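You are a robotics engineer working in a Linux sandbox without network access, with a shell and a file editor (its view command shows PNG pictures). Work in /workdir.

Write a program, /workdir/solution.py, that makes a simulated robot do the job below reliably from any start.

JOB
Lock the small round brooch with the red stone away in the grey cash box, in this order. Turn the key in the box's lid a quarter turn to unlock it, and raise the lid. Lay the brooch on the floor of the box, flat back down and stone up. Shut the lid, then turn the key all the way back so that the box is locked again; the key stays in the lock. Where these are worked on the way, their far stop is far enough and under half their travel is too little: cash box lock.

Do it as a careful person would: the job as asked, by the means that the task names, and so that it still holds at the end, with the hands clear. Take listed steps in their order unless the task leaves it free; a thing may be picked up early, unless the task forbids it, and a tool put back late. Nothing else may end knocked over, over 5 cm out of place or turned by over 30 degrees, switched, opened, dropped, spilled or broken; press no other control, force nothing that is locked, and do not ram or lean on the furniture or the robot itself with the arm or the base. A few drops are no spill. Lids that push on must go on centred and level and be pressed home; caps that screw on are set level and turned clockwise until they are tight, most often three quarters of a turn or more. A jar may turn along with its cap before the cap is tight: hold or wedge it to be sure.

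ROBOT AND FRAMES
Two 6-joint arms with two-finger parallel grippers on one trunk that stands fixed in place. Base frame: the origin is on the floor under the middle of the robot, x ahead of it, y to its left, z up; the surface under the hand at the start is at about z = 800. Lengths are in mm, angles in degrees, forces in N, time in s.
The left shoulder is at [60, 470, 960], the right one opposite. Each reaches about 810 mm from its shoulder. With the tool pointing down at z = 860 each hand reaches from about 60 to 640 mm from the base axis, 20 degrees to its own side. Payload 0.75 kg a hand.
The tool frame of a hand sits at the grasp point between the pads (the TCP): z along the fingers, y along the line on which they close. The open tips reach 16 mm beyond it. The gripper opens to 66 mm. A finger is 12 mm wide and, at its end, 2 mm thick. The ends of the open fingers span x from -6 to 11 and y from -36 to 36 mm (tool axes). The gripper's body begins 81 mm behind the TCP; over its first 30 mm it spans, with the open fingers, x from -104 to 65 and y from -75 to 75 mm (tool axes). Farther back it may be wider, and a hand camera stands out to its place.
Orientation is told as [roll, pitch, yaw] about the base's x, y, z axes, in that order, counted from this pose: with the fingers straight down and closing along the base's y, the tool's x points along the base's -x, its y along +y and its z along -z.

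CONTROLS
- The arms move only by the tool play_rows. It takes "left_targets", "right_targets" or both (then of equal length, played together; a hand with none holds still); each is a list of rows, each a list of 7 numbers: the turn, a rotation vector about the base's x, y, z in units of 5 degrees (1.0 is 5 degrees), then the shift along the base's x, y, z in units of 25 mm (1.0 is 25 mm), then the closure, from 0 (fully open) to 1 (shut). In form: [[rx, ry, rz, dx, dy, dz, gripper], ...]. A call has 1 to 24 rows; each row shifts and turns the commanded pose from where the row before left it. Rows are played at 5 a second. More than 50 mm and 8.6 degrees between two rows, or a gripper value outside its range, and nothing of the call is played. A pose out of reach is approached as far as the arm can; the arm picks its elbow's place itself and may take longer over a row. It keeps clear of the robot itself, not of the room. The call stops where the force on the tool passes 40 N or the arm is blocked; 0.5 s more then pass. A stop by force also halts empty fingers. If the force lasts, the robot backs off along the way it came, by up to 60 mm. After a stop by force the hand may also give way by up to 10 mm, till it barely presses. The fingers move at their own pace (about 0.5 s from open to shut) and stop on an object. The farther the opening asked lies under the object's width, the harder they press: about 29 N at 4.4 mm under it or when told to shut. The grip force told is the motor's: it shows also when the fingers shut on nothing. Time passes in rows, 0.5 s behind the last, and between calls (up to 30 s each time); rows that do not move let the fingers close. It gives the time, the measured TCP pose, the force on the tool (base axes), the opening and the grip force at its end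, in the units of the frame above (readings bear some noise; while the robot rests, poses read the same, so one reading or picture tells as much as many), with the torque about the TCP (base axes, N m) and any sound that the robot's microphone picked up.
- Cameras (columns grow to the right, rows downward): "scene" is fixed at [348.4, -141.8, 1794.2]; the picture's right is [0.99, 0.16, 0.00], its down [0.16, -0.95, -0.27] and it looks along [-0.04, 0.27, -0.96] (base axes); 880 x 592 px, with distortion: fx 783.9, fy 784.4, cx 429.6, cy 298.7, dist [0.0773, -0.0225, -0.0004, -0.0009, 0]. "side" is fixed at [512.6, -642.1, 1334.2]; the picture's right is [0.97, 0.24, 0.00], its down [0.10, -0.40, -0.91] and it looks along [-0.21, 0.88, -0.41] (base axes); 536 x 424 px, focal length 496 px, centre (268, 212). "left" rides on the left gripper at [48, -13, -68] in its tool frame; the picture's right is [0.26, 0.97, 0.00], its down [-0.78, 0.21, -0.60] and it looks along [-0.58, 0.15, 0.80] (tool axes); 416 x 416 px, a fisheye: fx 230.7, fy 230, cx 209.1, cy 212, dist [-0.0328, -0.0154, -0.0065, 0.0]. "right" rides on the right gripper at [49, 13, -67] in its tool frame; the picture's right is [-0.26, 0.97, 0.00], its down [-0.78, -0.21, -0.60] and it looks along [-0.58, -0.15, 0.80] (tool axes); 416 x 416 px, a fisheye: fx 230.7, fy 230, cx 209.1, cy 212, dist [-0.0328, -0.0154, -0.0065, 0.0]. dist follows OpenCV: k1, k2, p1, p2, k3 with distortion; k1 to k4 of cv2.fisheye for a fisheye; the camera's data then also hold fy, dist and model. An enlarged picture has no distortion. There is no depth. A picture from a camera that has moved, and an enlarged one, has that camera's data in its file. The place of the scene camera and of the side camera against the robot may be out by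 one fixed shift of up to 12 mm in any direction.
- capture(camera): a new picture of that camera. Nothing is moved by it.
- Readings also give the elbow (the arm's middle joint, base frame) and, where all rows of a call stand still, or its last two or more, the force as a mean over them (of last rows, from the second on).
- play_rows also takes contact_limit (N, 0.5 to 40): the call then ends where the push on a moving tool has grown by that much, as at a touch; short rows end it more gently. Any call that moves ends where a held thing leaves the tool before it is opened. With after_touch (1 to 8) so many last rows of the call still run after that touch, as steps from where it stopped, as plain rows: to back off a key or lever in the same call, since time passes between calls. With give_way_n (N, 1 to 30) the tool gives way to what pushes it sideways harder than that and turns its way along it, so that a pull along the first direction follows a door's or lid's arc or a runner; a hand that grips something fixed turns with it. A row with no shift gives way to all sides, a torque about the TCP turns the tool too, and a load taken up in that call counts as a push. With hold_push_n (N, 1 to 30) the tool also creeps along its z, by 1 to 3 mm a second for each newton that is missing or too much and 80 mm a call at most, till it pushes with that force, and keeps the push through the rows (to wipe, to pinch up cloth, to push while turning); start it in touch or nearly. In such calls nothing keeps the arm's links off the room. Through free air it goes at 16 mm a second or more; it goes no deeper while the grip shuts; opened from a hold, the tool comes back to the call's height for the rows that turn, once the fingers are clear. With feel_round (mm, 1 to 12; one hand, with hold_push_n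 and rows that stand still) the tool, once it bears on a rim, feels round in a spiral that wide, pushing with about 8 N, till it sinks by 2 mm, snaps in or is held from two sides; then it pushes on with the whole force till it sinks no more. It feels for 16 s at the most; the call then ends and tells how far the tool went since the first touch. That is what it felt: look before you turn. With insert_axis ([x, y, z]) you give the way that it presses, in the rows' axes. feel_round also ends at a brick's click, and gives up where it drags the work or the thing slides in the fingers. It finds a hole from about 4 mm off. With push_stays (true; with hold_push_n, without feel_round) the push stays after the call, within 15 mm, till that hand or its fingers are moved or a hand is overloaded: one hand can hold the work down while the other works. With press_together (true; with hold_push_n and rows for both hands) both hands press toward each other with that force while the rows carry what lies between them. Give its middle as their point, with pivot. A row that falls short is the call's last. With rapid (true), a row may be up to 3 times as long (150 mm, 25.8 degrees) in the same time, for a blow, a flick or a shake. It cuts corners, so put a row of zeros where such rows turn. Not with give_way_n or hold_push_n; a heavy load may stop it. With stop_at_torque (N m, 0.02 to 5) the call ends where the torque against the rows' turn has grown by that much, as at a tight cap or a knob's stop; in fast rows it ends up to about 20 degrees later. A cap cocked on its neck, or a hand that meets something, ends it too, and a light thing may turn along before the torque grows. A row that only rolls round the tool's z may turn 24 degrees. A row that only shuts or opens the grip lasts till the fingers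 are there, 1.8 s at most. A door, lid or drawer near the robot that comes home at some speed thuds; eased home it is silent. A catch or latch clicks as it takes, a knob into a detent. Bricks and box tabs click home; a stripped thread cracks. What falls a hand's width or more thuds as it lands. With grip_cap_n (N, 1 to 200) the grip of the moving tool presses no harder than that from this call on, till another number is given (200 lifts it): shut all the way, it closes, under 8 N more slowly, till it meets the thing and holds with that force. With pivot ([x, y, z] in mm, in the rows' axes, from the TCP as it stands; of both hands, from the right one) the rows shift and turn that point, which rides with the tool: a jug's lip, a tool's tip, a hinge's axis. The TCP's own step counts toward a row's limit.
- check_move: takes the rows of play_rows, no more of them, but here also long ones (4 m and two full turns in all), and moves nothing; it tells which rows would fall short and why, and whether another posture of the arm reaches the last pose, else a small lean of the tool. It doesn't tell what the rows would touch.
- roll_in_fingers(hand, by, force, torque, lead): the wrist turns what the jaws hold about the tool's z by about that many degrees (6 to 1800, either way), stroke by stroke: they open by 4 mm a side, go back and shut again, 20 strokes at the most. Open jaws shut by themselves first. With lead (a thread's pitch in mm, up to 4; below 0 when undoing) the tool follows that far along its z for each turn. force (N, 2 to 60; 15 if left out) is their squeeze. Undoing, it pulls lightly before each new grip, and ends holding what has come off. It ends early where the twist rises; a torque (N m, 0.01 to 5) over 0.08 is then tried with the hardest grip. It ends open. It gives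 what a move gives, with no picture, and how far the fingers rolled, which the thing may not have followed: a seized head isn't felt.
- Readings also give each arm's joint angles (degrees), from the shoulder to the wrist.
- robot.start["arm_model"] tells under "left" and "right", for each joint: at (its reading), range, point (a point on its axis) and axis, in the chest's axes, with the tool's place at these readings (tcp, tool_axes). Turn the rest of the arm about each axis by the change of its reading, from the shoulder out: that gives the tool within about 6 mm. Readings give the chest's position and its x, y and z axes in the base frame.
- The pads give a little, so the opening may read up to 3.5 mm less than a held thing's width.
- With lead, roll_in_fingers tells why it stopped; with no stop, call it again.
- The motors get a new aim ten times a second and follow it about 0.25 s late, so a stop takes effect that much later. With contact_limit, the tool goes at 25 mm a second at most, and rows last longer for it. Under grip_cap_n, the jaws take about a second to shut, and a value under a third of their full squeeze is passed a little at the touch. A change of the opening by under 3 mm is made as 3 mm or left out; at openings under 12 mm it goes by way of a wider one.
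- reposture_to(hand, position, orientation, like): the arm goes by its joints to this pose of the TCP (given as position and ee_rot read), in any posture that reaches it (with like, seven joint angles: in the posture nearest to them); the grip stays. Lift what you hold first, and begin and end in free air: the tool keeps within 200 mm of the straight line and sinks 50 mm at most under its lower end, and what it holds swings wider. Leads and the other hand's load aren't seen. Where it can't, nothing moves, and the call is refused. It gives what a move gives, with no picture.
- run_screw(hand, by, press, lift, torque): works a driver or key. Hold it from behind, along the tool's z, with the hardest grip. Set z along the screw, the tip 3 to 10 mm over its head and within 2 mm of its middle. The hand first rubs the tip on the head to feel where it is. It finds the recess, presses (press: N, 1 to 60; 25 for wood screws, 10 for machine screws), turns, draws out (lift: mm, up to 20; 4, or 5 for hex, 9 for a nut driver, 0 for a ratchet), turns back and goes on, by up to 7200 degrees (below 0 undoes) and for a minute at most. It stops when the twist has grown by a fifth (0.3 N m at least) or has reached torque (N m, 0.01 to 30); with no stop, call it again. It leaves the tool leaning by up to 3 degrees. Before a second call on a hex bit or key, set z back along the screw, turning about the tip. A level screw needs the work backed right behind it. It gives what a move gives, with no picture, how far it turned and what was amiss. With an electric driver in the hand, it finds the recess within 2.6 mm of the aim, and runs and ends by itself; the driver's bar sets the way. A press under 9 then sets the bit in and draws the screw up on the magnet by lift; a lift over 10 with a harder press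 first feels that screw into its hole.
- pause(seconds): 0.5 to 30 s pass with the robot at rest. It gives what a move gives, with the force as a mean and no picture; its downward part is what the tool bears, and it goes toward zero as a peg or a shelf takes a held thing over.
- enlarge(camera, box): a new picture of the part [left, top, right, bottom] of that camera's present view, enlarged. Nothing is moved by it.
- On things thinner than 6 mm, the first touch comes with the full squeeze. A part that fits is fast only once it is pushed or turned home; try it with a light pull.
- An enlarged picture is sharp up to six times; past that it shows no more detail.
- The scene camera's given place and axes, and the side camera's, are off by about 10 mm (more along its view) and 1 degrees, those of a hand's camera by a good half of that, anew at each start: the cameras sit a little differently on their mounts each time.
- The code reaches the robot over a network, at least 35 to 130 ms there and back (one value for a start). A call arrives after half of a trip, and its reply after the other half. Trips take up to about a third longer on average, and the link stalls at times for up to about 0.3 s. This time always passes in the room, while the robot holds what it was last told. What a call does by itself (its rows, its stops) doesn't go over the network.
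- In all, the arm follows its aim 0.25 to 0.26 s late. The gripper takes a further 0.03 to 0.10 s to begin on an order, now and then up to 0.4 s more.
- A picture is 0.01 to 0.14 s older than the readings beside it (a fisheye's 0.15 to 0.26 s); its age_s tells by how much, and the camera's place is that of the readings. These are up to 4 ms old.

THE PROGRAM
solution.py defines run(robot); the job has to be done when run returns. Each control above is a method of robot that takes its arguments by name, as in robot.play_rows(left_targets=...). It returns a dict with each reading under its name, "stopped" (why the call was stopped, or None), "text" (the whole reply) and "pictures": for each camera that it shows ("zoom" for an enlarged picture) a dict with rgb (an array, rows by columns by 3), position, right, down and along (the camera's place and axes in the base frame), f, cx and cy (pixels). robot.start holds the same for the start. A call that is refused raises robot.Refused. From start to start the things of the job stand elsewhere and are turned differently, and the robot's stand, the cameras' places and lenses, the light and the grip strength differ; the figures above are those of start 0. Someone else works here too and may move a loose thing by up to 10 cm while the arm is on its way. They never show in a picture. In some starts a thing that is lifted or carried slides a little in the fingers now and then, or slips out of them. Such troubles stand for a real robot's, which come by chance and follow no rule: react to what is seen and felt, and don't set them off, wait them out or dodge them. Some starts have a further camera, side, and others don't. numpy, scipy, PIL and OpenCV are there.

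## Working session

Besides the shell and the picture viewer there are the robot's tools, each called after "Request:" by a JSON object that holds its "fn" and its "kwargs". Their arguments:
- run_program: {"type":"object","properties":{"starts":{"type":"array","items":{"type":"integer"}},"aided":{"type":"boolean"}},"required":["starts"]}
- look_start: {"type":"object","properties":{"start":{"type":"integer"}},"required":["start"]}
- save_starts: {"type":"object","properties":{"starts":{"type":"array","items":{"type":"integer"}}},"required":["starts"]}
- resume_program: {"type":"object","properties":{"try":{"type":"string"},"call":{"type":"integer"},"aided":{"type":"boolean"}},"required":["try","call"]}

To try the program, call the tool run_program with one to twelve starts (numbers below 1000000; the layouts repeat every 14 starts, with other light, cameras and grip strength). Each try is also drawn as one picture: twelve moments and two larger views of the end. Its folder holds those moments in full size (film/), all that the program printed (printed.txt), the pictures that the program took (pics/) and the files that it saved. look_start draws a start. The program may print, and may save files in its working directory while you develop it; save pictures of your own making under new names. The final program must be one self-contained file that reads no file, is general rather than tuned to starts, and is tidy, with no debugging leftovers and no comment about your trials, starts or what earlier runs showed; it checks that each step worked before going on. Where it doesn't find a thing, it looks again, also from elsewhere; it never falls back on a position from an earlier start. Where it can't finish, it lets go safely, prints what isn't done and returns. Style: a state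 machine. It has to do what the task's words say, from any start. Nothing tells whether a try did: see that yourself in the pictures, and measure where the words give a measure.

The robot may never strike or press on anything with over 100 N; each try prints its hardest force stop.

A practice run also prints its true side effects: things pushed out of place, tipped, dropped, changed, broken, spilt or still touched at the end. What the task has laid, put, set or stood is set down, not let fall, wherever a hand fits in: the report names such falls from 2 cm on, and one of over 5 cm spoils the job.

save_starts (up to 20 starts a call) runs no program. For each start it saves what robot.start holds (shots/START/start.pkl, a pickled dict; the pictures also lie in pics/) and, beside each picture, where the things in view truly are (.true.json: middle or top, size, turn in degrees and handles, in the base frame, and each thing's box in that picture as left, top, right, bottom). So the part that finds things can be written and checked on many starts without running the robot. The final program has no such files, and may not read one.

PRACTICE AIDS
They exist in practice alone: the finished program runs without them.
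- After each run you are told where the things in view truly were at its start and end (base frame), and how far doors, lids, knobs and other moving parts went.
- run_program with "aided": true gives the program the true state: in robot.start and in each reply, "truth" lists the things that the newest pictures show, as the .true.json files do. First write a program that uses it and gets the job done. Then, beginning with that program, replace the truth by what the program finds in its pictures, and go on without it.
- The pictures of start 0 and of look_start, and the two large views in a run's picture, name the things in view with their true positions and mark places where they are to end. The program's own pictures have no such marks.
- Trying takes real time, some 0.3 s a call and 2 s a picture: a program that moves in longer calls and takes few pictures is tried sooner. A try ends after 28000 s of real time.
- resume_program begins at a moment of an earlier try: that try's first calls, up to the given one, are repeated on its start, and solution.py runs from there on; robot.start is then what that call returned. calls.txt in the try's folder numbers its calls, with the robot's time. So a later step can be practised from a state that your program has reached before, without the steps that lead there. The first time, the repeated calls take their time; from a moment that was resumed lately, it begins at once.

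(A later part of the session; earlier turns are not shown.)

View /workdir/dev/scenes_a.png

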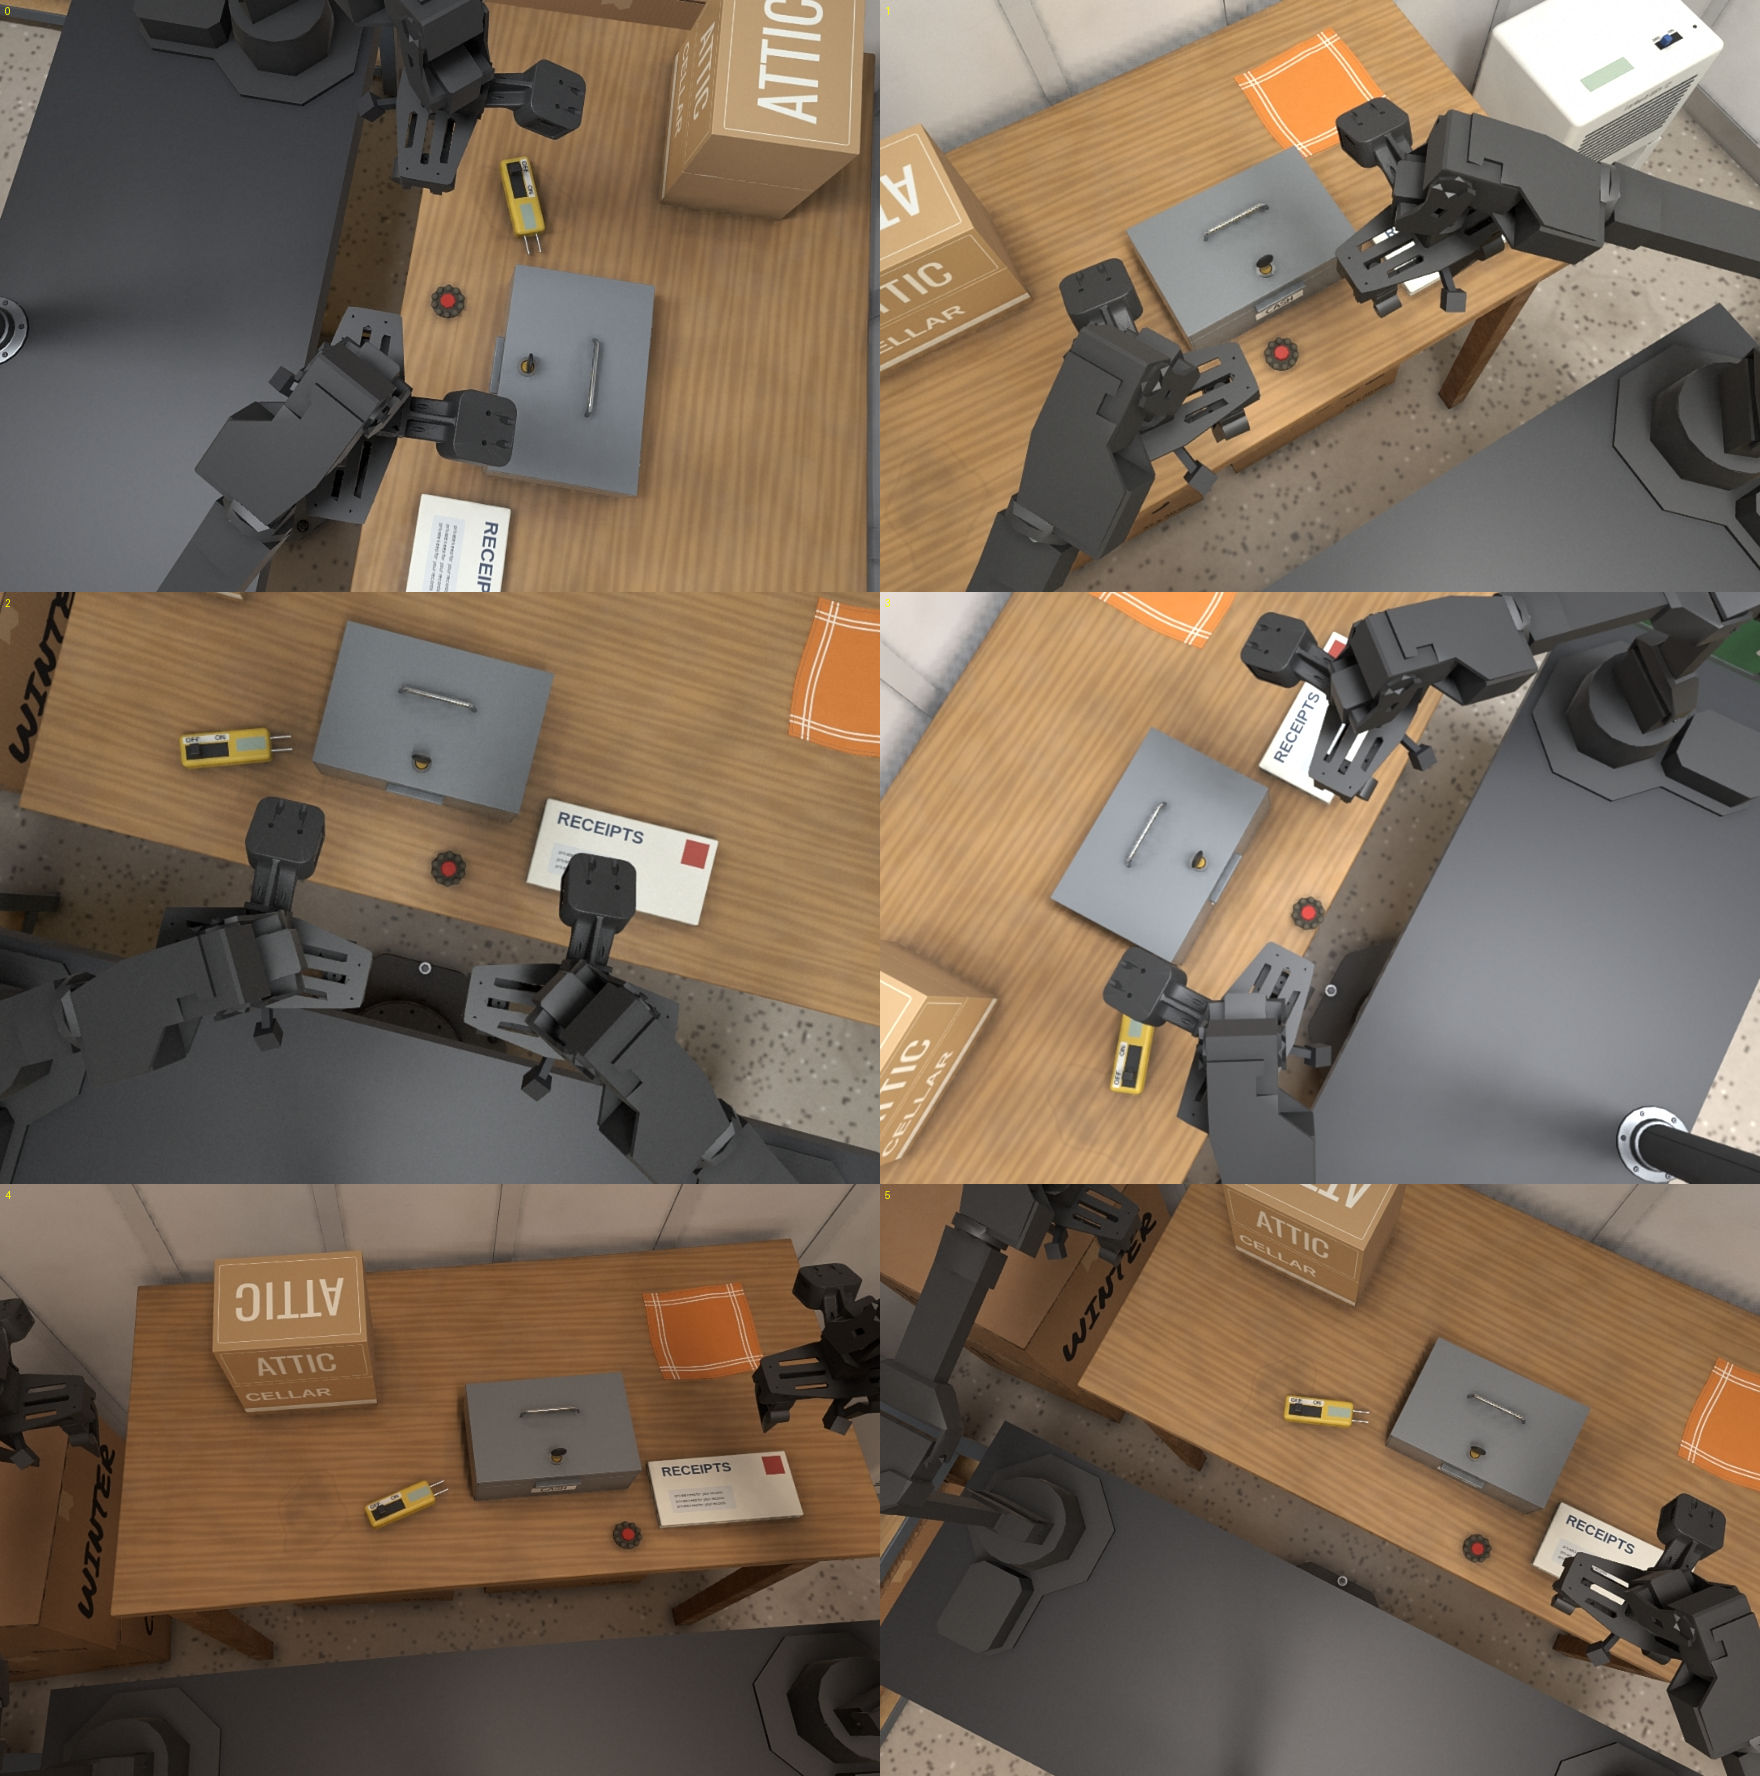

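View /workdir/dev/scenes_b.png

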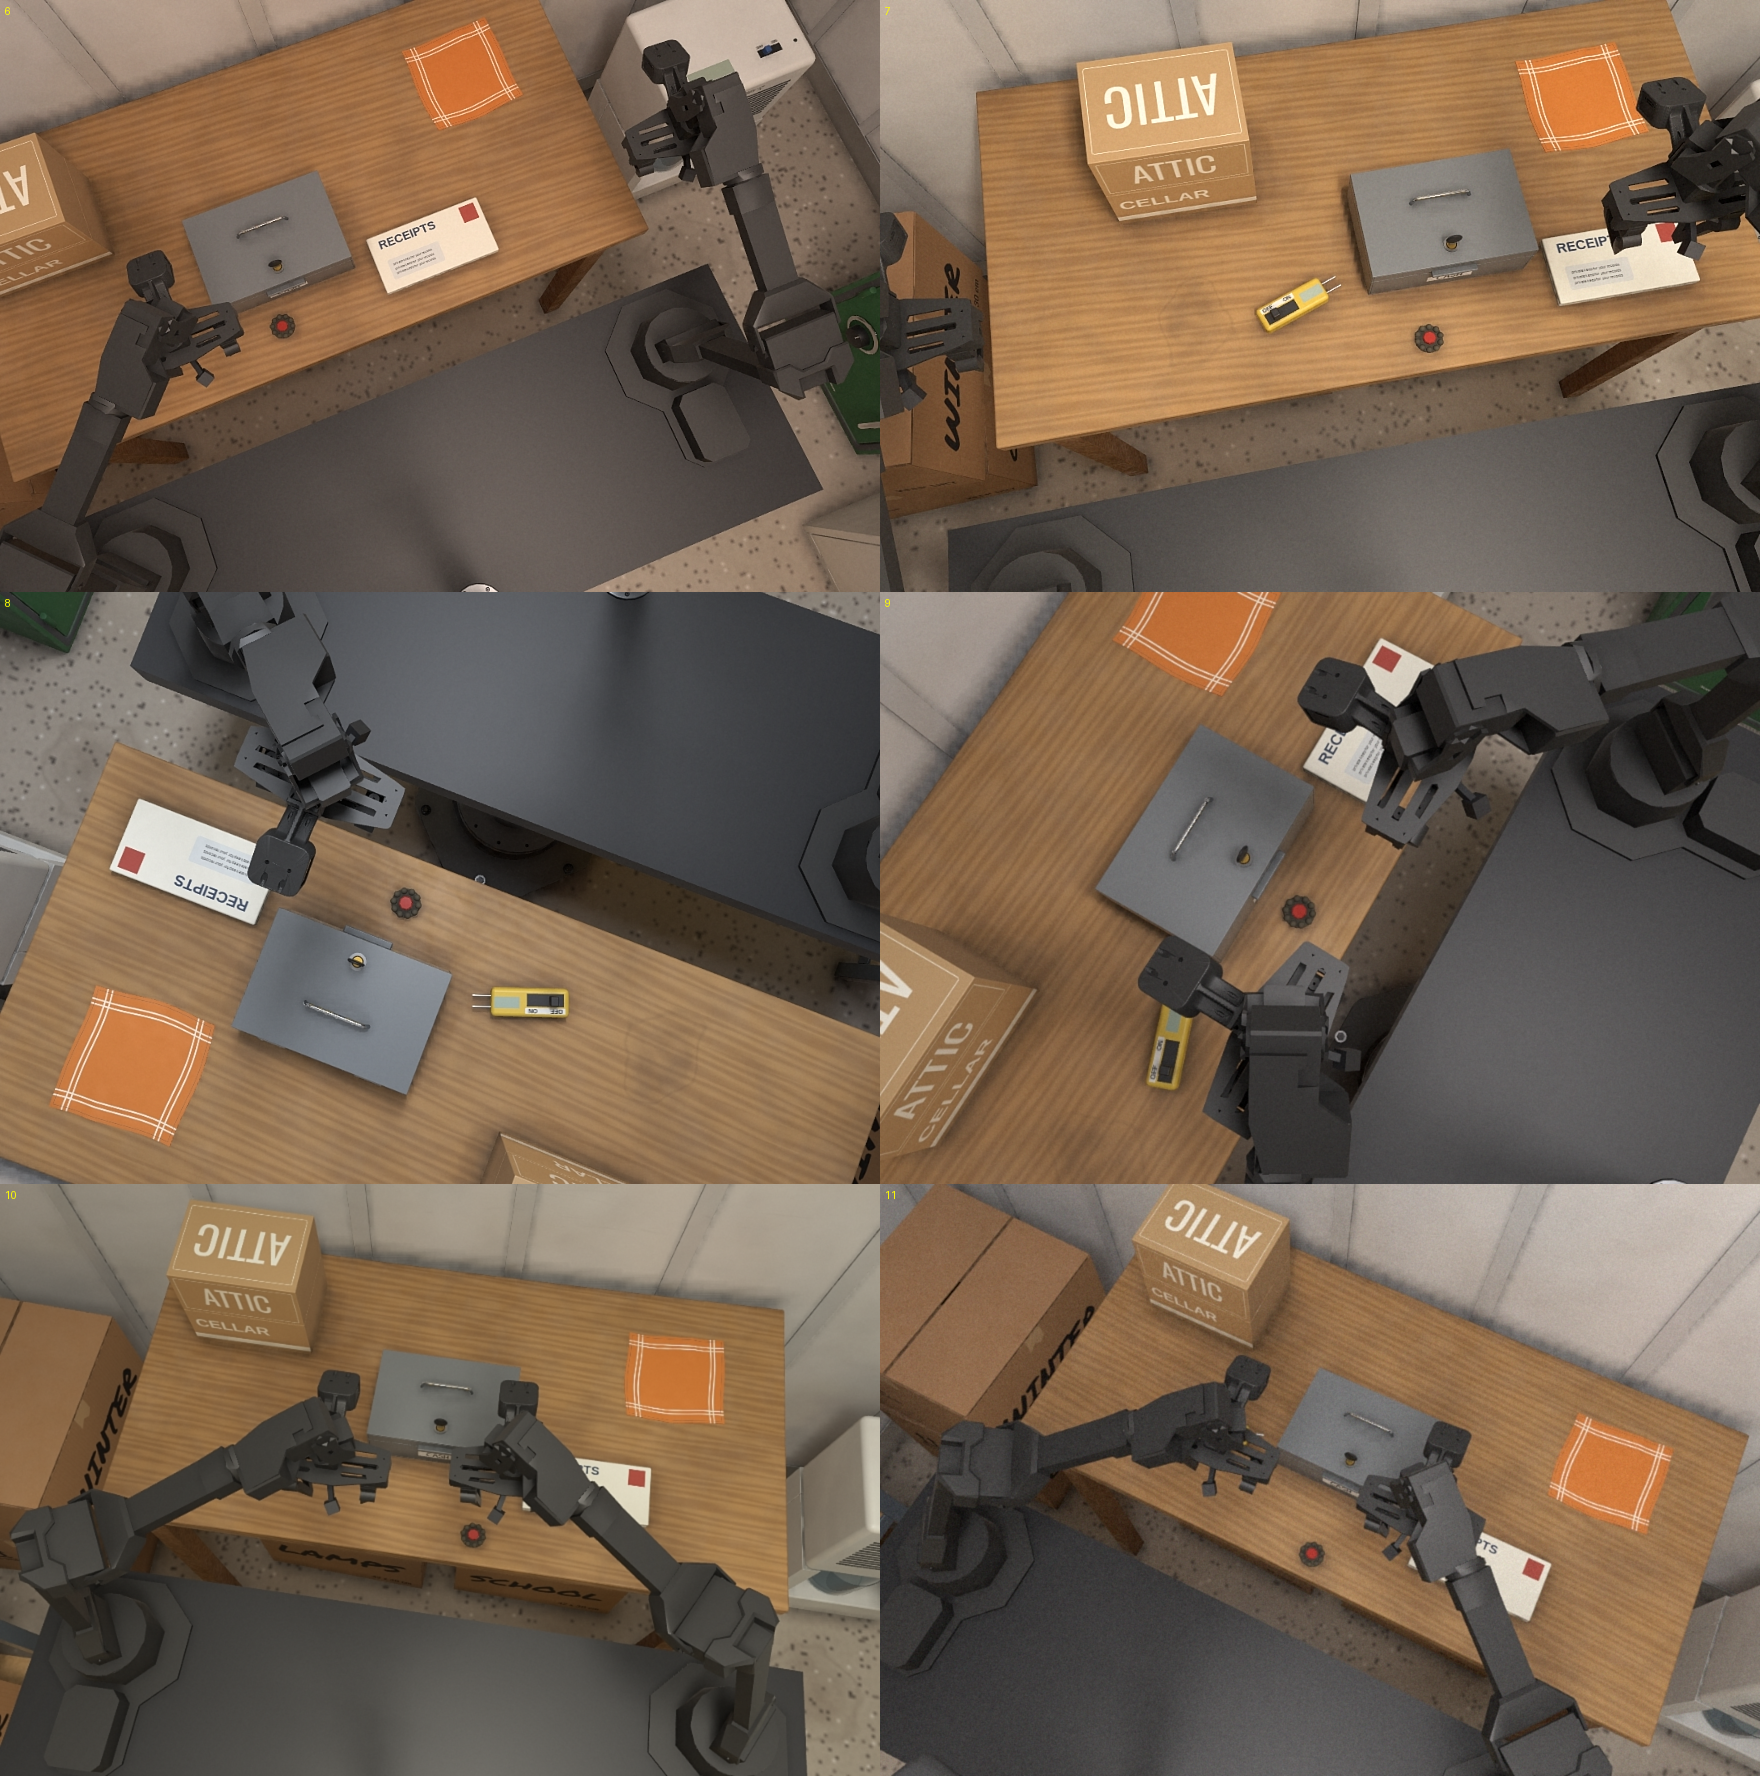

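View /workdir/dev/scenes_c.png

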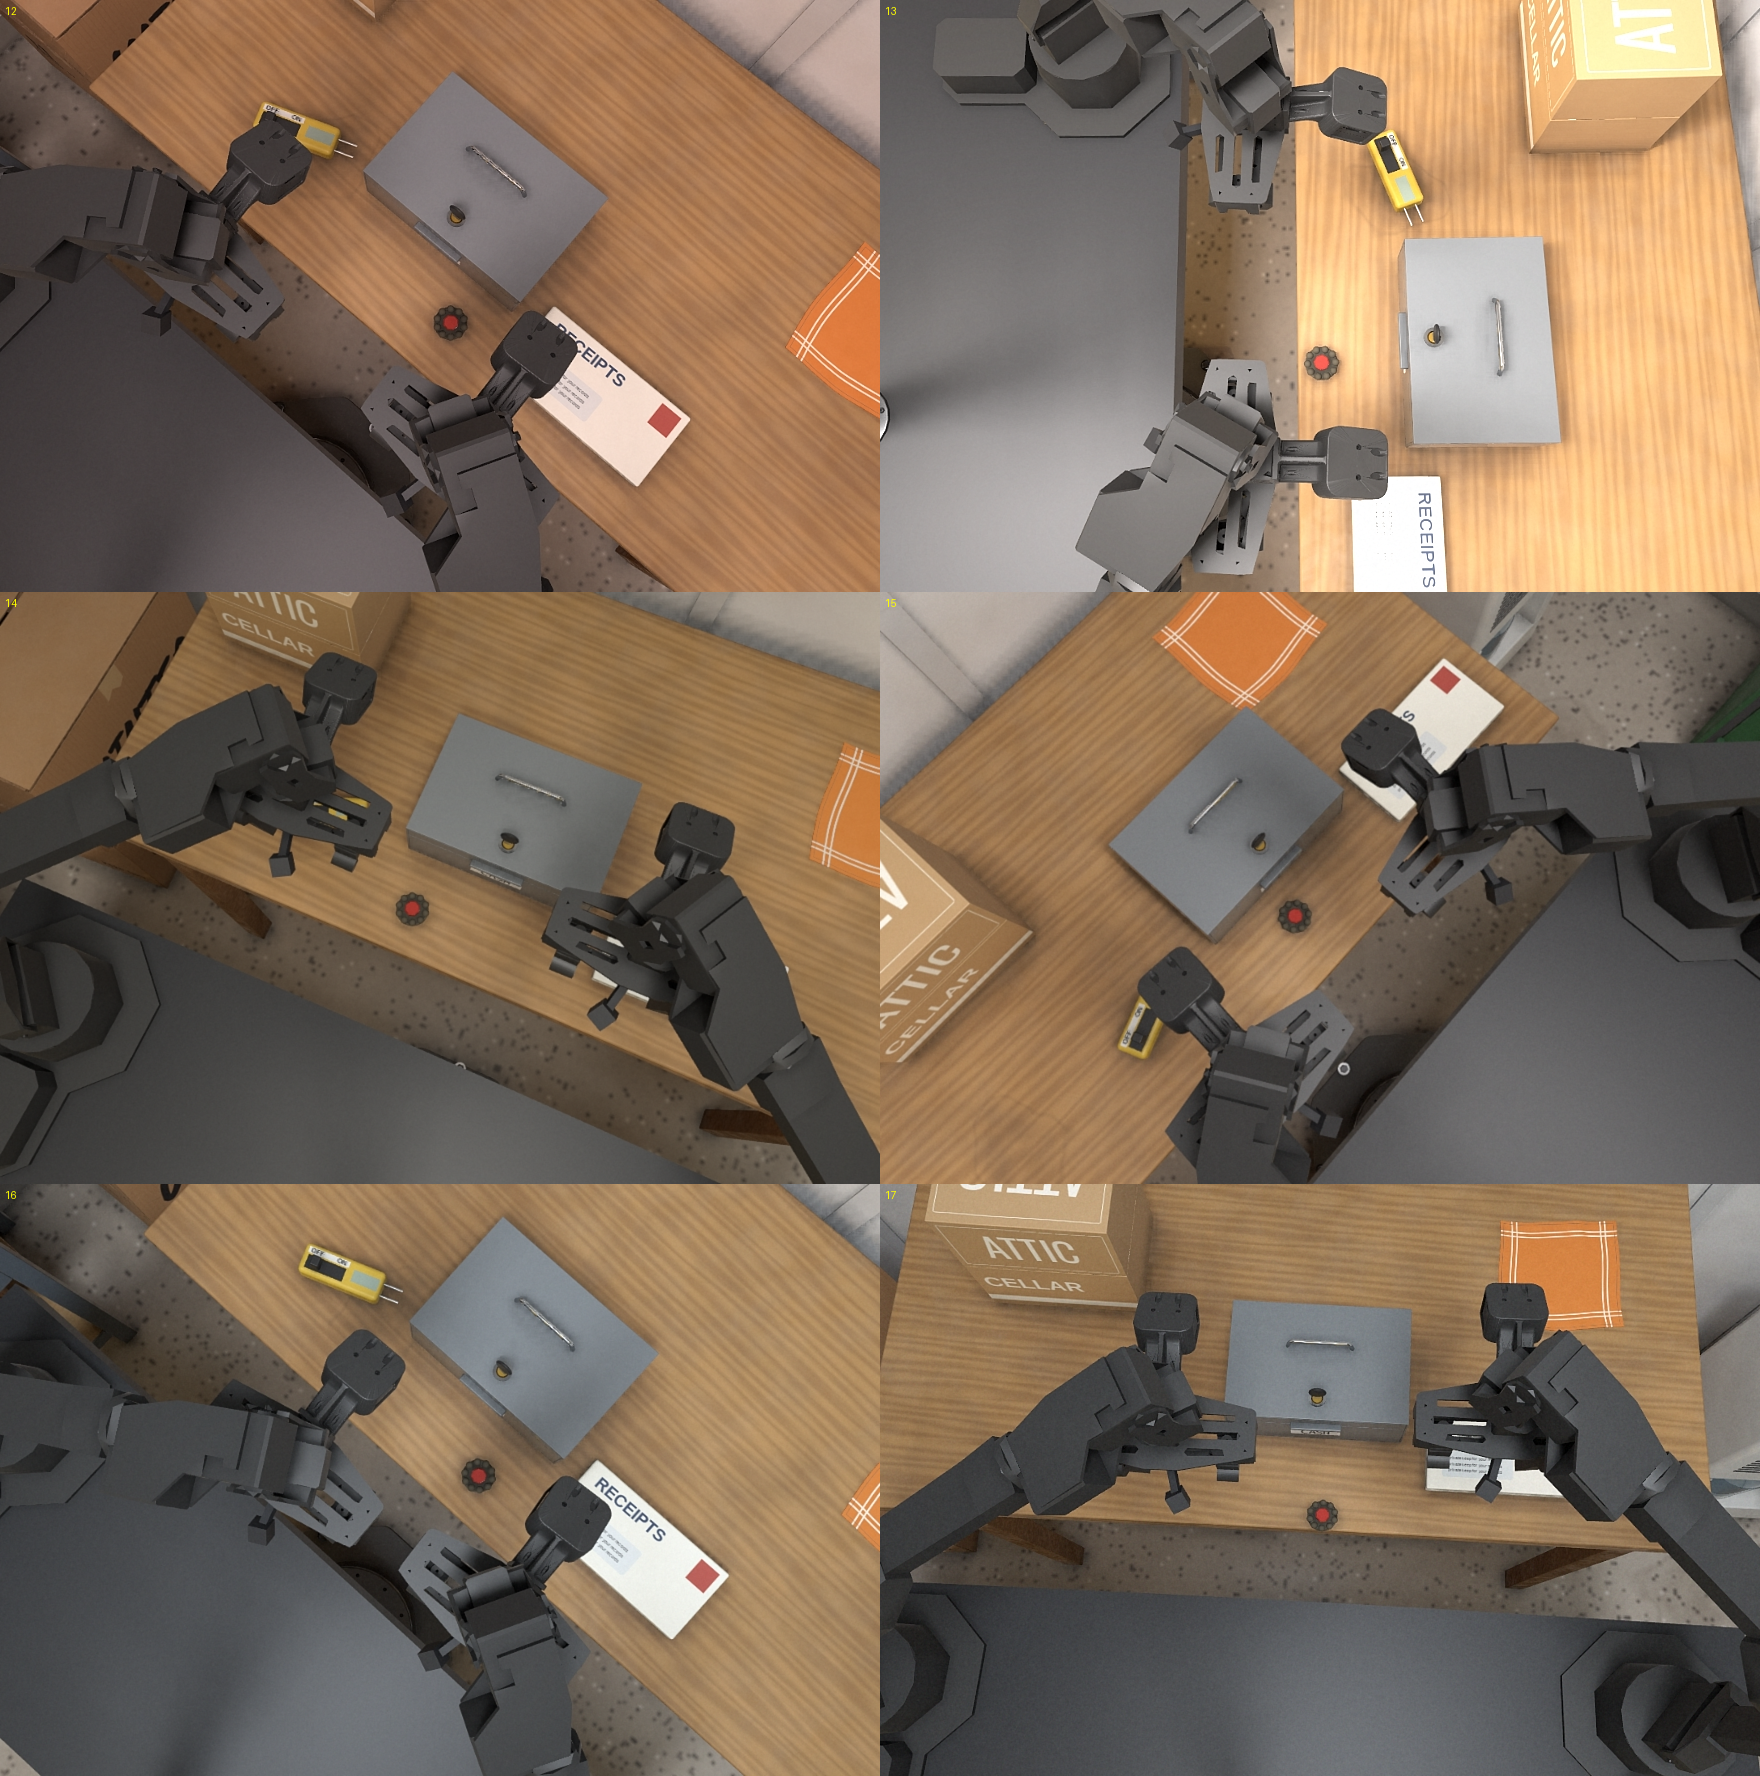

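```bash
cd /workdir && cat > dev/truths.py <<'E'
import json,glob,pickle,sys
for s in map(int,sys.argv[1:]):
    th={}
    for f in sorted(glob.glob(f'shots/{s}/pics/*.true.json')):
        for t in json.load(open(f))['things']:
            th[(t['name'],tuple(t['centre']))]=t
    st=pickle.load(open(f'shots/{s}/start.pkl','rb'))
    print('==',s,list(st['pictures']),st['left_position'],st['right_position'],st['chest position'],st['pictures']['scene']['position'],st['pictures']['scene']['rgb'].shape)
    for (n,c),t in sorted(th.items()):
        if n.startswith('cash') or n=='brooch':
            print('  ',n,c,t.get('size',''),t.get('yaw',''),t.get('handles',''),t.get('axis',''),t.get('pivot',''),t.get('shut_open',''))
    print('   others',[(n,c) for (n,c) in th if not(n.startswith('cash') or n=='brooch')])
E
python3 dev/truths.py $(seq 0 15)
```

```text
== 0 ['scene', 'right', 'left', 'side'] [302.6, 185.1, 1137.3] [283.0, -66.1, 1136.4] [0.0, -0.1, 960.0] [ 348.4 -141.8 1794.2] (592, 880, 3)
   brooch (339.0, 138.0, 806.0) [44.0, 42.0, 13.0] 132.0    
   cash box (500.0, 53.0, 830.0) [250.0, 170.0, 60.0] -90.0    
   cash box key (445.0, 53.0, 901.0) [24.0, 4.0, 32.0] 90.0    
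   cash box lid (498.0, 53.0, 878.0)   [[408.0, 53.0, 865.0]] [0.0, 1.0, 0.0] [587.0, 53.0, 861.0] [0.0, 100.0]
   cash box lock (445.0, 53.0, 877.0)   [[445.0, 53.0, 904.0]] [0.0, 0.0, -1.0] [445.0, 53.0, 885.0] [0.0, 90.0]
   others [('moisture meter switch', (400.0, 326.0, 833.0)), ('moisture meter', (419.0, 285.0, 812.0)), ('stuffed envelope', (400.0, -217.0, 812.0)), ('stuffed envelope', (400.0, -217.0, 804.0))]
== 1 ['scene', 'right', 'left', 'side'] [282.8, 68.2, 1136.1] [302.1, -185.5, 1137.4] [-0.3, -0.1, 959.9] [ 115.7   40.5 1761. ] (592, 880, 3)
   brooch (413.0, -96.0, 806.0) [44.0, 42.0, 13.0] 53.0    
   cash box (550.0, -124.0, 830.0) [250.0, 170.0, 60.0] -90.0    
   cash box key (495.0, -124.0, 901.0) [24.0, 4.0, 32.0] 90.0    
   cash box lid (548.0, -124.0, 878.0)   [[458.0, -124.0, 865.0]] [0.0, 1.0, 0.0] [637.0, -124.0, 861.0] [0.0, 100.0]
   cash box lock (495.0, -124.0, 877.0)   [[495.0, -124.0, 904.0]] [0.0, 0.0, -1.0] [495.0, -124.0, 885.0] [0.0, 90.0]
   others [('moisture meter switch', (450.0, 149.0, 833.0)), ('moisture meter', (469.0, 108.0, 812.0)), ('stuffed envelope', (450.0, -394.0, 812.0)), ('stuffed envelope', (450.0, -394.0, 804.0))]
== 2 ['scene', 'right', 'left', 'side'] [260.4, 128.5, 1137.1] [275.7, -91.5, 1136.0] [-0.1, 0.0, 960.1] [ 310.6   24.7 1808.8] (592, 880, 3)
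   brooch (388.0, 10.0, 806.0) [44.0, 42.0, 13.0] -134.0    
   cash box (550.0, 72.0, 830.0) [250.0, 170.0, 60.0] -90.0    
   cash box key (495.0, 72.0, 901.0) [24.0, 4.0, 32.0] 90.0    
   cash box lid (548.0, 72.0, 878.0)   [[458.0, 72.0, 865.0]] [0.0, 1.0, 0.0] [637.0, 72.0, 861.0] [0.0, 100.0]
   cash box lock (495.0, 72.0, 877.0)   [[495.0, 72.0, 904.0]] [0.0, 0.0, -1.0] [495.0, 72.0, 885.0] [0.0, 90.0]
   others [('stuffed envelope', (450.0, -198.0, 812.0)), ('stuffed envelope', (450.0, -198.0, 804.0)), ('moisture meter switch', (450.0, 345.0, 833.0)), ('moisture meter', (469.0, 304.0, 812.0))]
== 3 ['scene', 'right', 'left', 'side'] [270.6, 106.8, 1136.5] [304.1, -181.5, 1137.3] [-0.1, -0.0, 959.9] [ 235.8   53.9 1822.3] (592, 880, 3)
   brooch (300.0, -54.0, 806.0) [44.0, 42.0, 13.0] 72.0    
   cash box (500.0, -38.0, 830.0) [250.0, 170.0, 60.0] -90.0    
   cash box key (445.0, -38.0, 901.0) [24.0, 4.0, 32.0] 90.0    
   cash box lid (498.0, -38.0, 878.0)   [[408.0, -38.0, 865.0]] [0.0, 1.0, 0.0] [587.0, -38.0, 861.0] [0.0, 100.0]
   cash box lock (445.0, -38.0, 877.0)   [[445.0, -38.0, 904.0]] [0.0, 0.0, -1.0] [445.0, -38.0, 885.0] [0.0, 90.0]
   others [('moisture meter switch', (400.0, 235.0, 833.0)), ('stuffed envelope', (400.0, -308.0, 812.0)), ('moisture meter', (419.0, 194.0, 812.0)), ('stuffed envelope', (400.0, -308.0, 804.0))]
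== 4 ['scene', 'right', 'left', 'side'] [397.1, 470.5, 1132.8] [364.4, -356.0, 1138.0] [0.2, -0.0, 959.9] [  24.8   85.7 1859.5] (592, 880, 3)
   brooch (337.0, -248.0, 806.0) [44.0, 42.0, 13.0] -143.0    
   cash box (500.0, -140.0, 830.0) [250.0, 170.0, 60.0] -90.0    
   cash box key (445.0, -140.0, 901.0) [24.0, 4.0, 32.0] 90.0    
   cash box lid (498.0, -140.0, 878.0)   [[408.0, -140.0, 865.0]] [0.0, 1.0, 0.0] [587.0, -140.0, 861.0] [0.0, 100.0]
   cash box lock (445.0, -140.0, 877.0)   [[445.0, -140.0, 904.0]] [0.0, 0.0, -1.0] [445.0, -140.0, 885.0] [0.0, 90.0]
   others [('stuffed envelope', (400.0, -410.0, 812.0)), ('stuffed envelope', (400.0, -410.0, 804.0)), ('stored box', (680.0, 240.0, 950.0))]
== 5 ['scene', 'right', 'left', 'side'] [397.1, 469.7, 1135.1] [277.6, -220.2, 1137.7] [0.1, -0.1, 960.0] [ 154.2   51.1 1900.4] (592, 880, 3)
   brooch (330.0, -143.0, 806.0) [44.0, 42.0, 13.0] 155.0    
   cash box (500.0, -67.0, 830.0) [250.0, 170.0, 60.0] -90.0    
   cash box key (445.0, -67.0, 901.0) [24.0, 4.0, 32.0] 90.0    
   cash box lid (498.0, -67.0, 878.0)   [[408.0, -67.0, 865.0]] [0.0, 1.0, 0.0] [587.0, -67.0, 861.0] [0.0, 100.0]
   cash box lock (445.0, -67.0, 877.0)   [[445.0, -67.0, 904.0]] [0.0, 0.0, -1.0] [445.0, -67.0, 885.0] [0.0, 90.0]
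   others [('stuffed envelope', (400.0, -337.0, 812.0)), ('stored box', (680.0, 313.0, 950.0)), ('stuffed envelope', (400.0, -337.0, 804.0)), ('moisture meter switch', (400.0, 206.0, 833.0)), ('stored box', (680.0, 313.0, 850.0)), ('moisture meter', (419.0, 165.0, 812.0))]
== 6 ['scene', 'right', 'left', 'side'] [282.4, 214.0, 1137.9] [300.6, -470.1, 1158.1] [-0.1, 0.0, 960.0] [  23.4   -9.2 2186.9] (592, 880, 3)
   brooch (362.0, 140.0, 806.0) [44.0, 42.0, 13.0] -38.0    
   cash box (500.0, 105.0, 830.0) [250.0, 170.0, 60.0] -90.0    
   cash box key (445.0, 105.0, 901.0) [24.0, 4.0, 32.0] 90.0    
   cash box lid (498.0, 105.0, 878.0)   [[408.0, 105.0, 865.0]] [0.0, 1.0, 0.0] [587.0, 105.0, 861.0] [0.0, 100.0]
   cash box lock (445.0, 105.0, 877.0)   [[445.0, 105.0, 904.0]] [0.0, 0.0, -1.0] [445.0, 105.0, 885.0] [0.0, 90.0]
   others [('moisture meter switch', (400.0, 378.0, 833.0)), ('moisture meter', (419.0, 337.0, 812.0))]
== 7 ['scene', 'right', 'left', 'side'] [300.6, 470.4, 1164.3] [314.4, -276.5, 1167.3] [0.0, -0.0, 960.1] [  66.1  152.6 1914. ] (592, 880, 3)
   brooch (329.0, -102.0, 806.0) [44.0, 42.0, 13.0] 168.0    
   cash box (500.0, -150.0, 830.0) [250.0, 170.0, 60.0] -90.0    
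   cash box key (445.0, -150.0, 901.0) [24.0, 4.0, 32.0] 90.0    
   cash box lid (498.0, -150.0, 878.0)   [[408.0, -150.0, 865.0]] [0.0, 1.0, 0.0] [587.0, -150.0, 861.0] [0.0, 100.0]
   cash box lock (445.0, -150.0, 877.0)   [[445.0, -150.0, 904.0]] [0.0, 0.0, -1.0] [445.0, -150.0, 885.0] [0.0, 90.0]
   others [('stuffed envelope', (400.0, -420.0, 812.0)), ('stuffed envelope', (400.0, -420.0, 804.0))]
== 8 ['scene', 'right', 'left', 'side'] [299.9, 469.9, 1158.5] [273.6, -224.0, 1138.2] [-0.0, -0.1, 959.9] [ 362.5  -82.8 1940.8] (592, 880, 3)
   brooch (347.0, -123.0, 806.0) [44.0, 42.0, 13.0] 29.0    
   cash box (500.0, -152.0, 830.0) [250.0, 170.0, 60.0] -90.0    
   cash box key (445.0, -152.0, 901.0) [24.0, 4.0, 32.0] 90.0    
   cash box lid (498.0, -152.0, 878.0)   [[408.0, -152.0, 865.0]] [0.0, 1.0, 0.0] [587.0, -152.0, 861.0] [0.0, 100.0]
   cash box lock (445.0, -152.0, 877.0)   [[445.0, -152.0, 904.0]] [0.0, 0.0, -1.0] [445.0, -152.0, 885.0] [0.0, 90.0]
   others [('stuffed envelope', (400.0, -422.0, 812.0)), ('stuffed envelope', (400.0, -422.0, 804.0))]
== 9 ['scene', 'right', 'left', 'side'] [284.5, 58.2, 1136.4] [286.2, -209.0, 1137.6] [-0.1, -0.0, 959.9] [ 255.    21.1 1806.8] (592, 880, 3)
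   brooch (359.0, -101.0, 806.0) [44.0, 42.0, 13.0] 93.0    
   cash box (500.0, -115.0, 830.0) [250.0, 170.0, 60.0] -90.0    
   cash box key (445.0, -115.0, 901.0) [24.0, 4.0, 32.0] 90.0    
   cash box lid (498.0, -115.0, 878.0)   [[408.0, -115.0, 865.0]] [0.0, 1.0, 0.0] [587.0, -115.0, 861.0] [0.0, 100.0]
   cash box lock (445.0, -115.0, 877.0)   [[445.0, -115.0, 904.0]] [0.0, 0.0, -1.0] [445.0, -115.0, 885.0] [0.0, 90.0]
   others [('moisture meter switch', (400.0, 158.0, 833.0)), ('moisture meter', (419.0, 117.0, 812.0)), ('stuffed envelope', (400.0, -385.0, 812.0)), ('stuffed envelope', (400.0, -385.0, 804.0))]
== 10 ['scene', 'right', 'left', 'side'] [259.1, 131.5, 1137.2] [275.6, -92.9, 1136.8] [0.1, -0.1, 959.9] [ -89.   -37.7 2099.5] (592, 880, 3)
   brooch (331.0, -62.0, 806.0) [44.0, 42.0, 13.0] 84.0    
   cash box (546.0, 20.0, 830.0) [250.0, 170.0, 60.0] -90.0    
   cash box key (491.0, 20.0, 901.0) [24.0, 4.0, 32.0] 90.0    
   cash box lid (544.0, 20.0, 878.0)   [[454.0, 20.0, 865.0]] [0.0, 1.0, 0.0] [633.0, 20.0, 861.0] [0.0, 100.0]
   cash box lock (491.0, 20.0, 877.0)   [[491.0, 20.0, 904.0]] [0.0, 0.0, -1.0] [491.0, 20.0, 885.0] [0.0, 90.0]
   others [('moisture meter switch', (446.0, 293.0, 833.0)), ('stuffed envelope', (446.0, -250.0, 812.0)), ('stuffed envelope', (446.0, -250.0, 804.0)), ('moisture meter', (465.0, 252.0, 812.0))]
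== 11 ['scene', 'right', 'left', 'side'] [278.5, 81.7, 1136.3] [310.2, -171.4, 1137.5] [0.2, -0.0, 959.9] [ -26.7 -174.6 2114.6] (592, 880, 3)
   brooch (322.0, -35.0, 806.0) [44.0, 42.0, 13.0] -95.0    
   cash box (532.0, -30.0, 830.0) [250.0, 170.0, 60.0] -90.0    
   cash box key (477.0, -30.0, 901.0) [24.0, 4.0, 32.0] 90.0    
   cash box lid (530.0, -30.0, 878.0)   [[440.0, -30.0, 865.0]] [0.0, 1.0, 0.0] [619.0, -30.0, 861.0] [0.0, 100.0]
   cash box lock (477.0, -30.0, 877.0)   [[477.0, -30.0, 904.0]] [0.0, 0.0, -1.0] [477.0, -30.0, 885.0] [0.0, 90.0]
   others [('stuffed envelope', (432.0, -300.0, 812.0)), ('moisture meter switch', (432.0, 243.0, 833.0)), ('stuffed envelope', (432.0, -300.0, 804.0)), ('moisture meter', (451.0, 202.0, 812.0))]
== 12 ['scene', 'right', 'left', 'side'] [255.9, 137.2, 1137.5] [272.0, -101.1, 1136.6] [0.1, 0.1, 960.1] [ 271.1  -55.6 1794.3] (592, 880, 3)
   brooch (402.0, -19.0, 806.0) [44.0, 42.0, 13.0] 148.0    
   cash box (550.0, 55.0, 830.0) [250.0, 170.0, 60.0] -90.0    
   cash box key (495.0, 55.0, 901.0) [24.0, 4.0, 32.0] 90.0    
   cash box lid (548.0, 55.0, 878.0)   [[458.0, 55.0, 865.0]] [0.0, 1.0, 0.0] [637.0, 55.0, 861.0] [0.0, 100.0]
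   cash box lock (495.0, 55.0, 877.0)   [[495.0, 55.0, 904.0]] [0.0, 0.0, -1.0] [495.0, 55.0, 885.0] [0.0, 90.0]
   others [('stuffed envelope', (450.0, -215.0, 812.0)), ('stuffed envelope', (450.0, -215.0, 804.0)), ('moisture meter switch', (450.0, 328.0, 833.0)), ('moisture meter', (469.0, 287.0, 812.0))]
== 13 ['scene', 'right', 'left', 'side'] [294.0, 198.2, 1137.5] [280.5, -74.3, 1136.5] [0.1, 0.0, 959.9] [ 339.6  -95.3 1805.9] (592, 880, 3)
   brooch (361.0, 65.0, 806.0) [44.0, 42.0, 13.0] -141.0    
   cash box (550.0, 82.0, 830.0) [250.0, 170.0, 60.0] -90.0    
   cash box key (495.0, 82.0, 901.0) [24.0, 4.0, 32.0] 90.0    
   cash box lid (548.0, 82.0, 878.0)   [[458.0, 82.0, 865.0]] [0.0, 1.0, 0.0] [637.0, 82.0, 861.0] [0.0, 100.0]
   cash box lock (495.0, 82.0, 877.0)   [[495.0, 82.0, 904.0]] [0.0, 0.0, -1.0] [495.0, 82.0, 885.0] [0.0, 90.0]
   others [('moisture meter switch', (450.0, 355.0, 833.0)), ('stuffed envelope', (450.0, -188.0, 812.0)), ('stuffed envelope', (450.0, -188.0, 804.0)), ('moisture meter', (469.0, 314.0, 812.0))]
== 14 ['scene', 'right', 'left', 'side'] [290.2, 204.1, 1137.5] [279.2, -81.2, 1136.3] [-0.1, 0.0, 959.9] [ 130.2    7.7 1792.6] (592, 880, 3)
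   brooch (339.0, 138.0, 806.0) [44.0, 42.0, 13.0] 132.0    
   cash box (500.0, 53.0, 830.0) [250.0, 170.0, 60.0] -90.0    
   cash box key (445.0, 53.0, 901.0) [24.0, 4.0, 32.0] 90.0    
   cash box lid (498.0, 53.0, 878.0)   [[408.0, 53.0, 865.0]] [0.0, 1.0, 0.0] [587.0, 53.0, 861.0] [0.0, 100.0]
   cash box lock (445.0, 53.0, 877.0)   [[445.0, 53.0, 904.0]] [0.0, 0.0, -1.0] [445.0, 53.0, 885.0] [0.0, 90.0]
   others [('moisture meter switch', (400.0, 326.0, 833.0)), ('moisture meter', (419.0, 285.0, 812.0)), ('stuffed envelope', (400.0, -217.0, 812.0)), ('stuffed envelope', (400.0, -217.0, 804.0))]
== 15 ['scene', 'right', 'left', 'side'] [284.7, 59.8, 1136.0] [300.5, -188.1, 1137.5] [-0.0, 0.0, 959.8] [ 267.1   26.1 1802.8] (592, 880, 3)
   brooch (413.0, -96.0, 806.0) [44.0, 42.0, 13.0] 53.0    
   cash box (550.0, -124.0, 830.0) [250.0, 170.0, 60.0] -90.0    
   cash box key (495.0, -124.0, 901.0) [24.0, 4.0, 32.0] 90.0    
   cash box lid (548.0, -124.0, 878.0)   [[458.0, -124.0, 865.0]] [0.0, 1.0, 0.0] [637.0, -124.0, 861.0] [0.0, 100.0]
   cash box lock (495.0, -124.0, 877.0)   [[495.0, -124.0, 904.0]] [0.0, 0.0, -1.0] [495.0, -124.0, 885.0] [0.0, 90.0]
   others [('moisture meter switch', (450.0, 149.0, 833.0)), ('moisture meter', (469.0, 108.0, 812.0)), ('stuffed envelope', (450.0, -394.0, 812.0)), ('stuffed envelope', (450.0, -394.0, 804.0))]
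```

```bash
cd /workdir && cat > dev/base.py <<'E'
import numpy as np, cv2, pickle
from scipy.spatial.transform import Rotation as Rot
np.set_printoptions(precision=1, suppress=True, linewidth=200)
R0 = np.diag([-1., 1., -1.])
def rpy(r, p, y): return Rot.from_euler('xyz', [r, p, y], degrees=True).as_matrix() @ R0
def to_rpy(R): return Rot.from_matrix(R @ R0).as_euler('xyz', degrees=True)
def turn(v): return Rot.from_rotvec(np.asarray(v, float), degrees=True).as_matrix()
def rotvec(R): return Rot.from_matrix(R).as_rotvec(degrees=True)
V = lambda *a: np.array(a, float)
LOG = []
def keep(tag, r):
    LOG.append((tag, {k: v for k, v in r.items()}))
    return r
def dump(): pickle.dump(LOG, open('log.pkl', 'wb'))
def thing(r, name):
    for t in r.get('truth') or []:
        if t['name'] == name: return t
class Arm:
    def __init__(s, robot, side):
        s.robot, s.side = robot, side
        s.take(robot.start)
        s.cp, s.cR = s.p.copy(), s.R.copy()
        s.g = 1 - s.opening / 66 if s.gf < 3 else 1.0
        s.g = float(np.clip(s.g, 0, 1))
    def take(s, r):
        s.r = r
        s.p = V(*r[s.side + '_position']); s.R = rpy(*r[s.side + '_ee_rot'])
        s.F = V(*r[s.side + '_wrist_force']); s.T = V(*r[s.side + '_wrist_torque'])
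        s.opening = r[s.side + '_opening']; s.gf = r[s.side + '_grasp_force']; s.q = V(*r[s.side + '_joint angles'])
    def show(s, tag=''):
        print(tag, s.side[0], 't%.1f' % s.r['clock'], 'p', s.p, 'e', s.p - s.cp, 'rpy', to_rpy(s.R), 'er', rotvec(s.R @ s.cR.T), 'F', s.F, 'T', list(s.T.round(2).tolist()), 'op', s.opening, s.gf, s.r['stopped'] or '', s.r.get('sound') or '')
    def path(s, poses, g=None, step=25., ang=8., tail=0, **kw):
        if g is not None: s.g = g
        rows = []
        for p, R in poses:
            p = s.cp if p is None else np.asarray(p, float); R = s.cR if R is None else R
            d = p - s.cp; w = rotvec(R @ s.cR.T)
            n = max(1, int(np.ceil(max(np.linalg.norm(d) / step, np.linalg.norm(w) / ang))))
            rows += [[*(w / n / 5), *(d / n / 25), s.g]] * n
            s.cp, s.cR = p, R
        rows += [[0] * 6 + [s.g]] * tail
        rows = [[float(x) for x in r] for r in rows]
        for i in range(0, len(rows), 24):
            r = s.robot.play_rows(**{s.side + '_targets': rows[i:i + 24]}, **kw)
            s.take(r)
            if r['stopped']:
                print('STOP', r['stopped']); s.cp, s.cR = s.p.copy(), s.R.copy(); break
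        return r
    def go(s, p=None, R=None, **kw): return s.path([(p, R)], **kw)
E
cat > dev/e1.py <<'E'
def run(robot):
    L = Arm(robot, 'left'); Rr = Arm(robot, 'right')
    print(robot.start['truth'])
    r = keep('z', robot.enlarge(camera='side', box=[265, 240, 385, 360])); print(r['text'], {k: (v if k != 'rgb' else v.shape) for k, v in r['pictures']['zoom'].items()})
    r = Rr.go(V(250, -350, 1100), rpy(0, 0, 0)); print(r['text']); print(r.keys(), r['pictures'].keys()); Rr.show()
    for p, R in [((380, 150, 1050), rpy(0, 0, 0)), ((440, 60, 980), rpy(0, -5, 45)), ((445, 53, 950), rpy(0, 0, 90))]:
        L.go(V(*p), R); L.show(); print(L.q)
        L.go(tail=3); L.show()
        r = keep('c', robot.capture(camera='left'))
    print(r['text'], r.keys())
    r = keep('z', robot.enlarge(camera='left', box=[100, 100, 316, 316])); print(r['text'], {k: (v if k != 'rgb' else v.shape) for k, v in r['pictures']['zoom'].items()})
    keep('s', robot.capture(camera='side'))
    L.go(g=1, tail=3); L.show()
    r = keep('z', robot.enlarge(camera='left', box=[100, 100, 316, 316]))
    r = robot.check_move(left_targets=[[0, 0, 0, 4, 0, 0, 0]]); print(r)
    dump()
E
cat dev/base.py dev/e1.py > solution.py
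```

```text
(no output)
```

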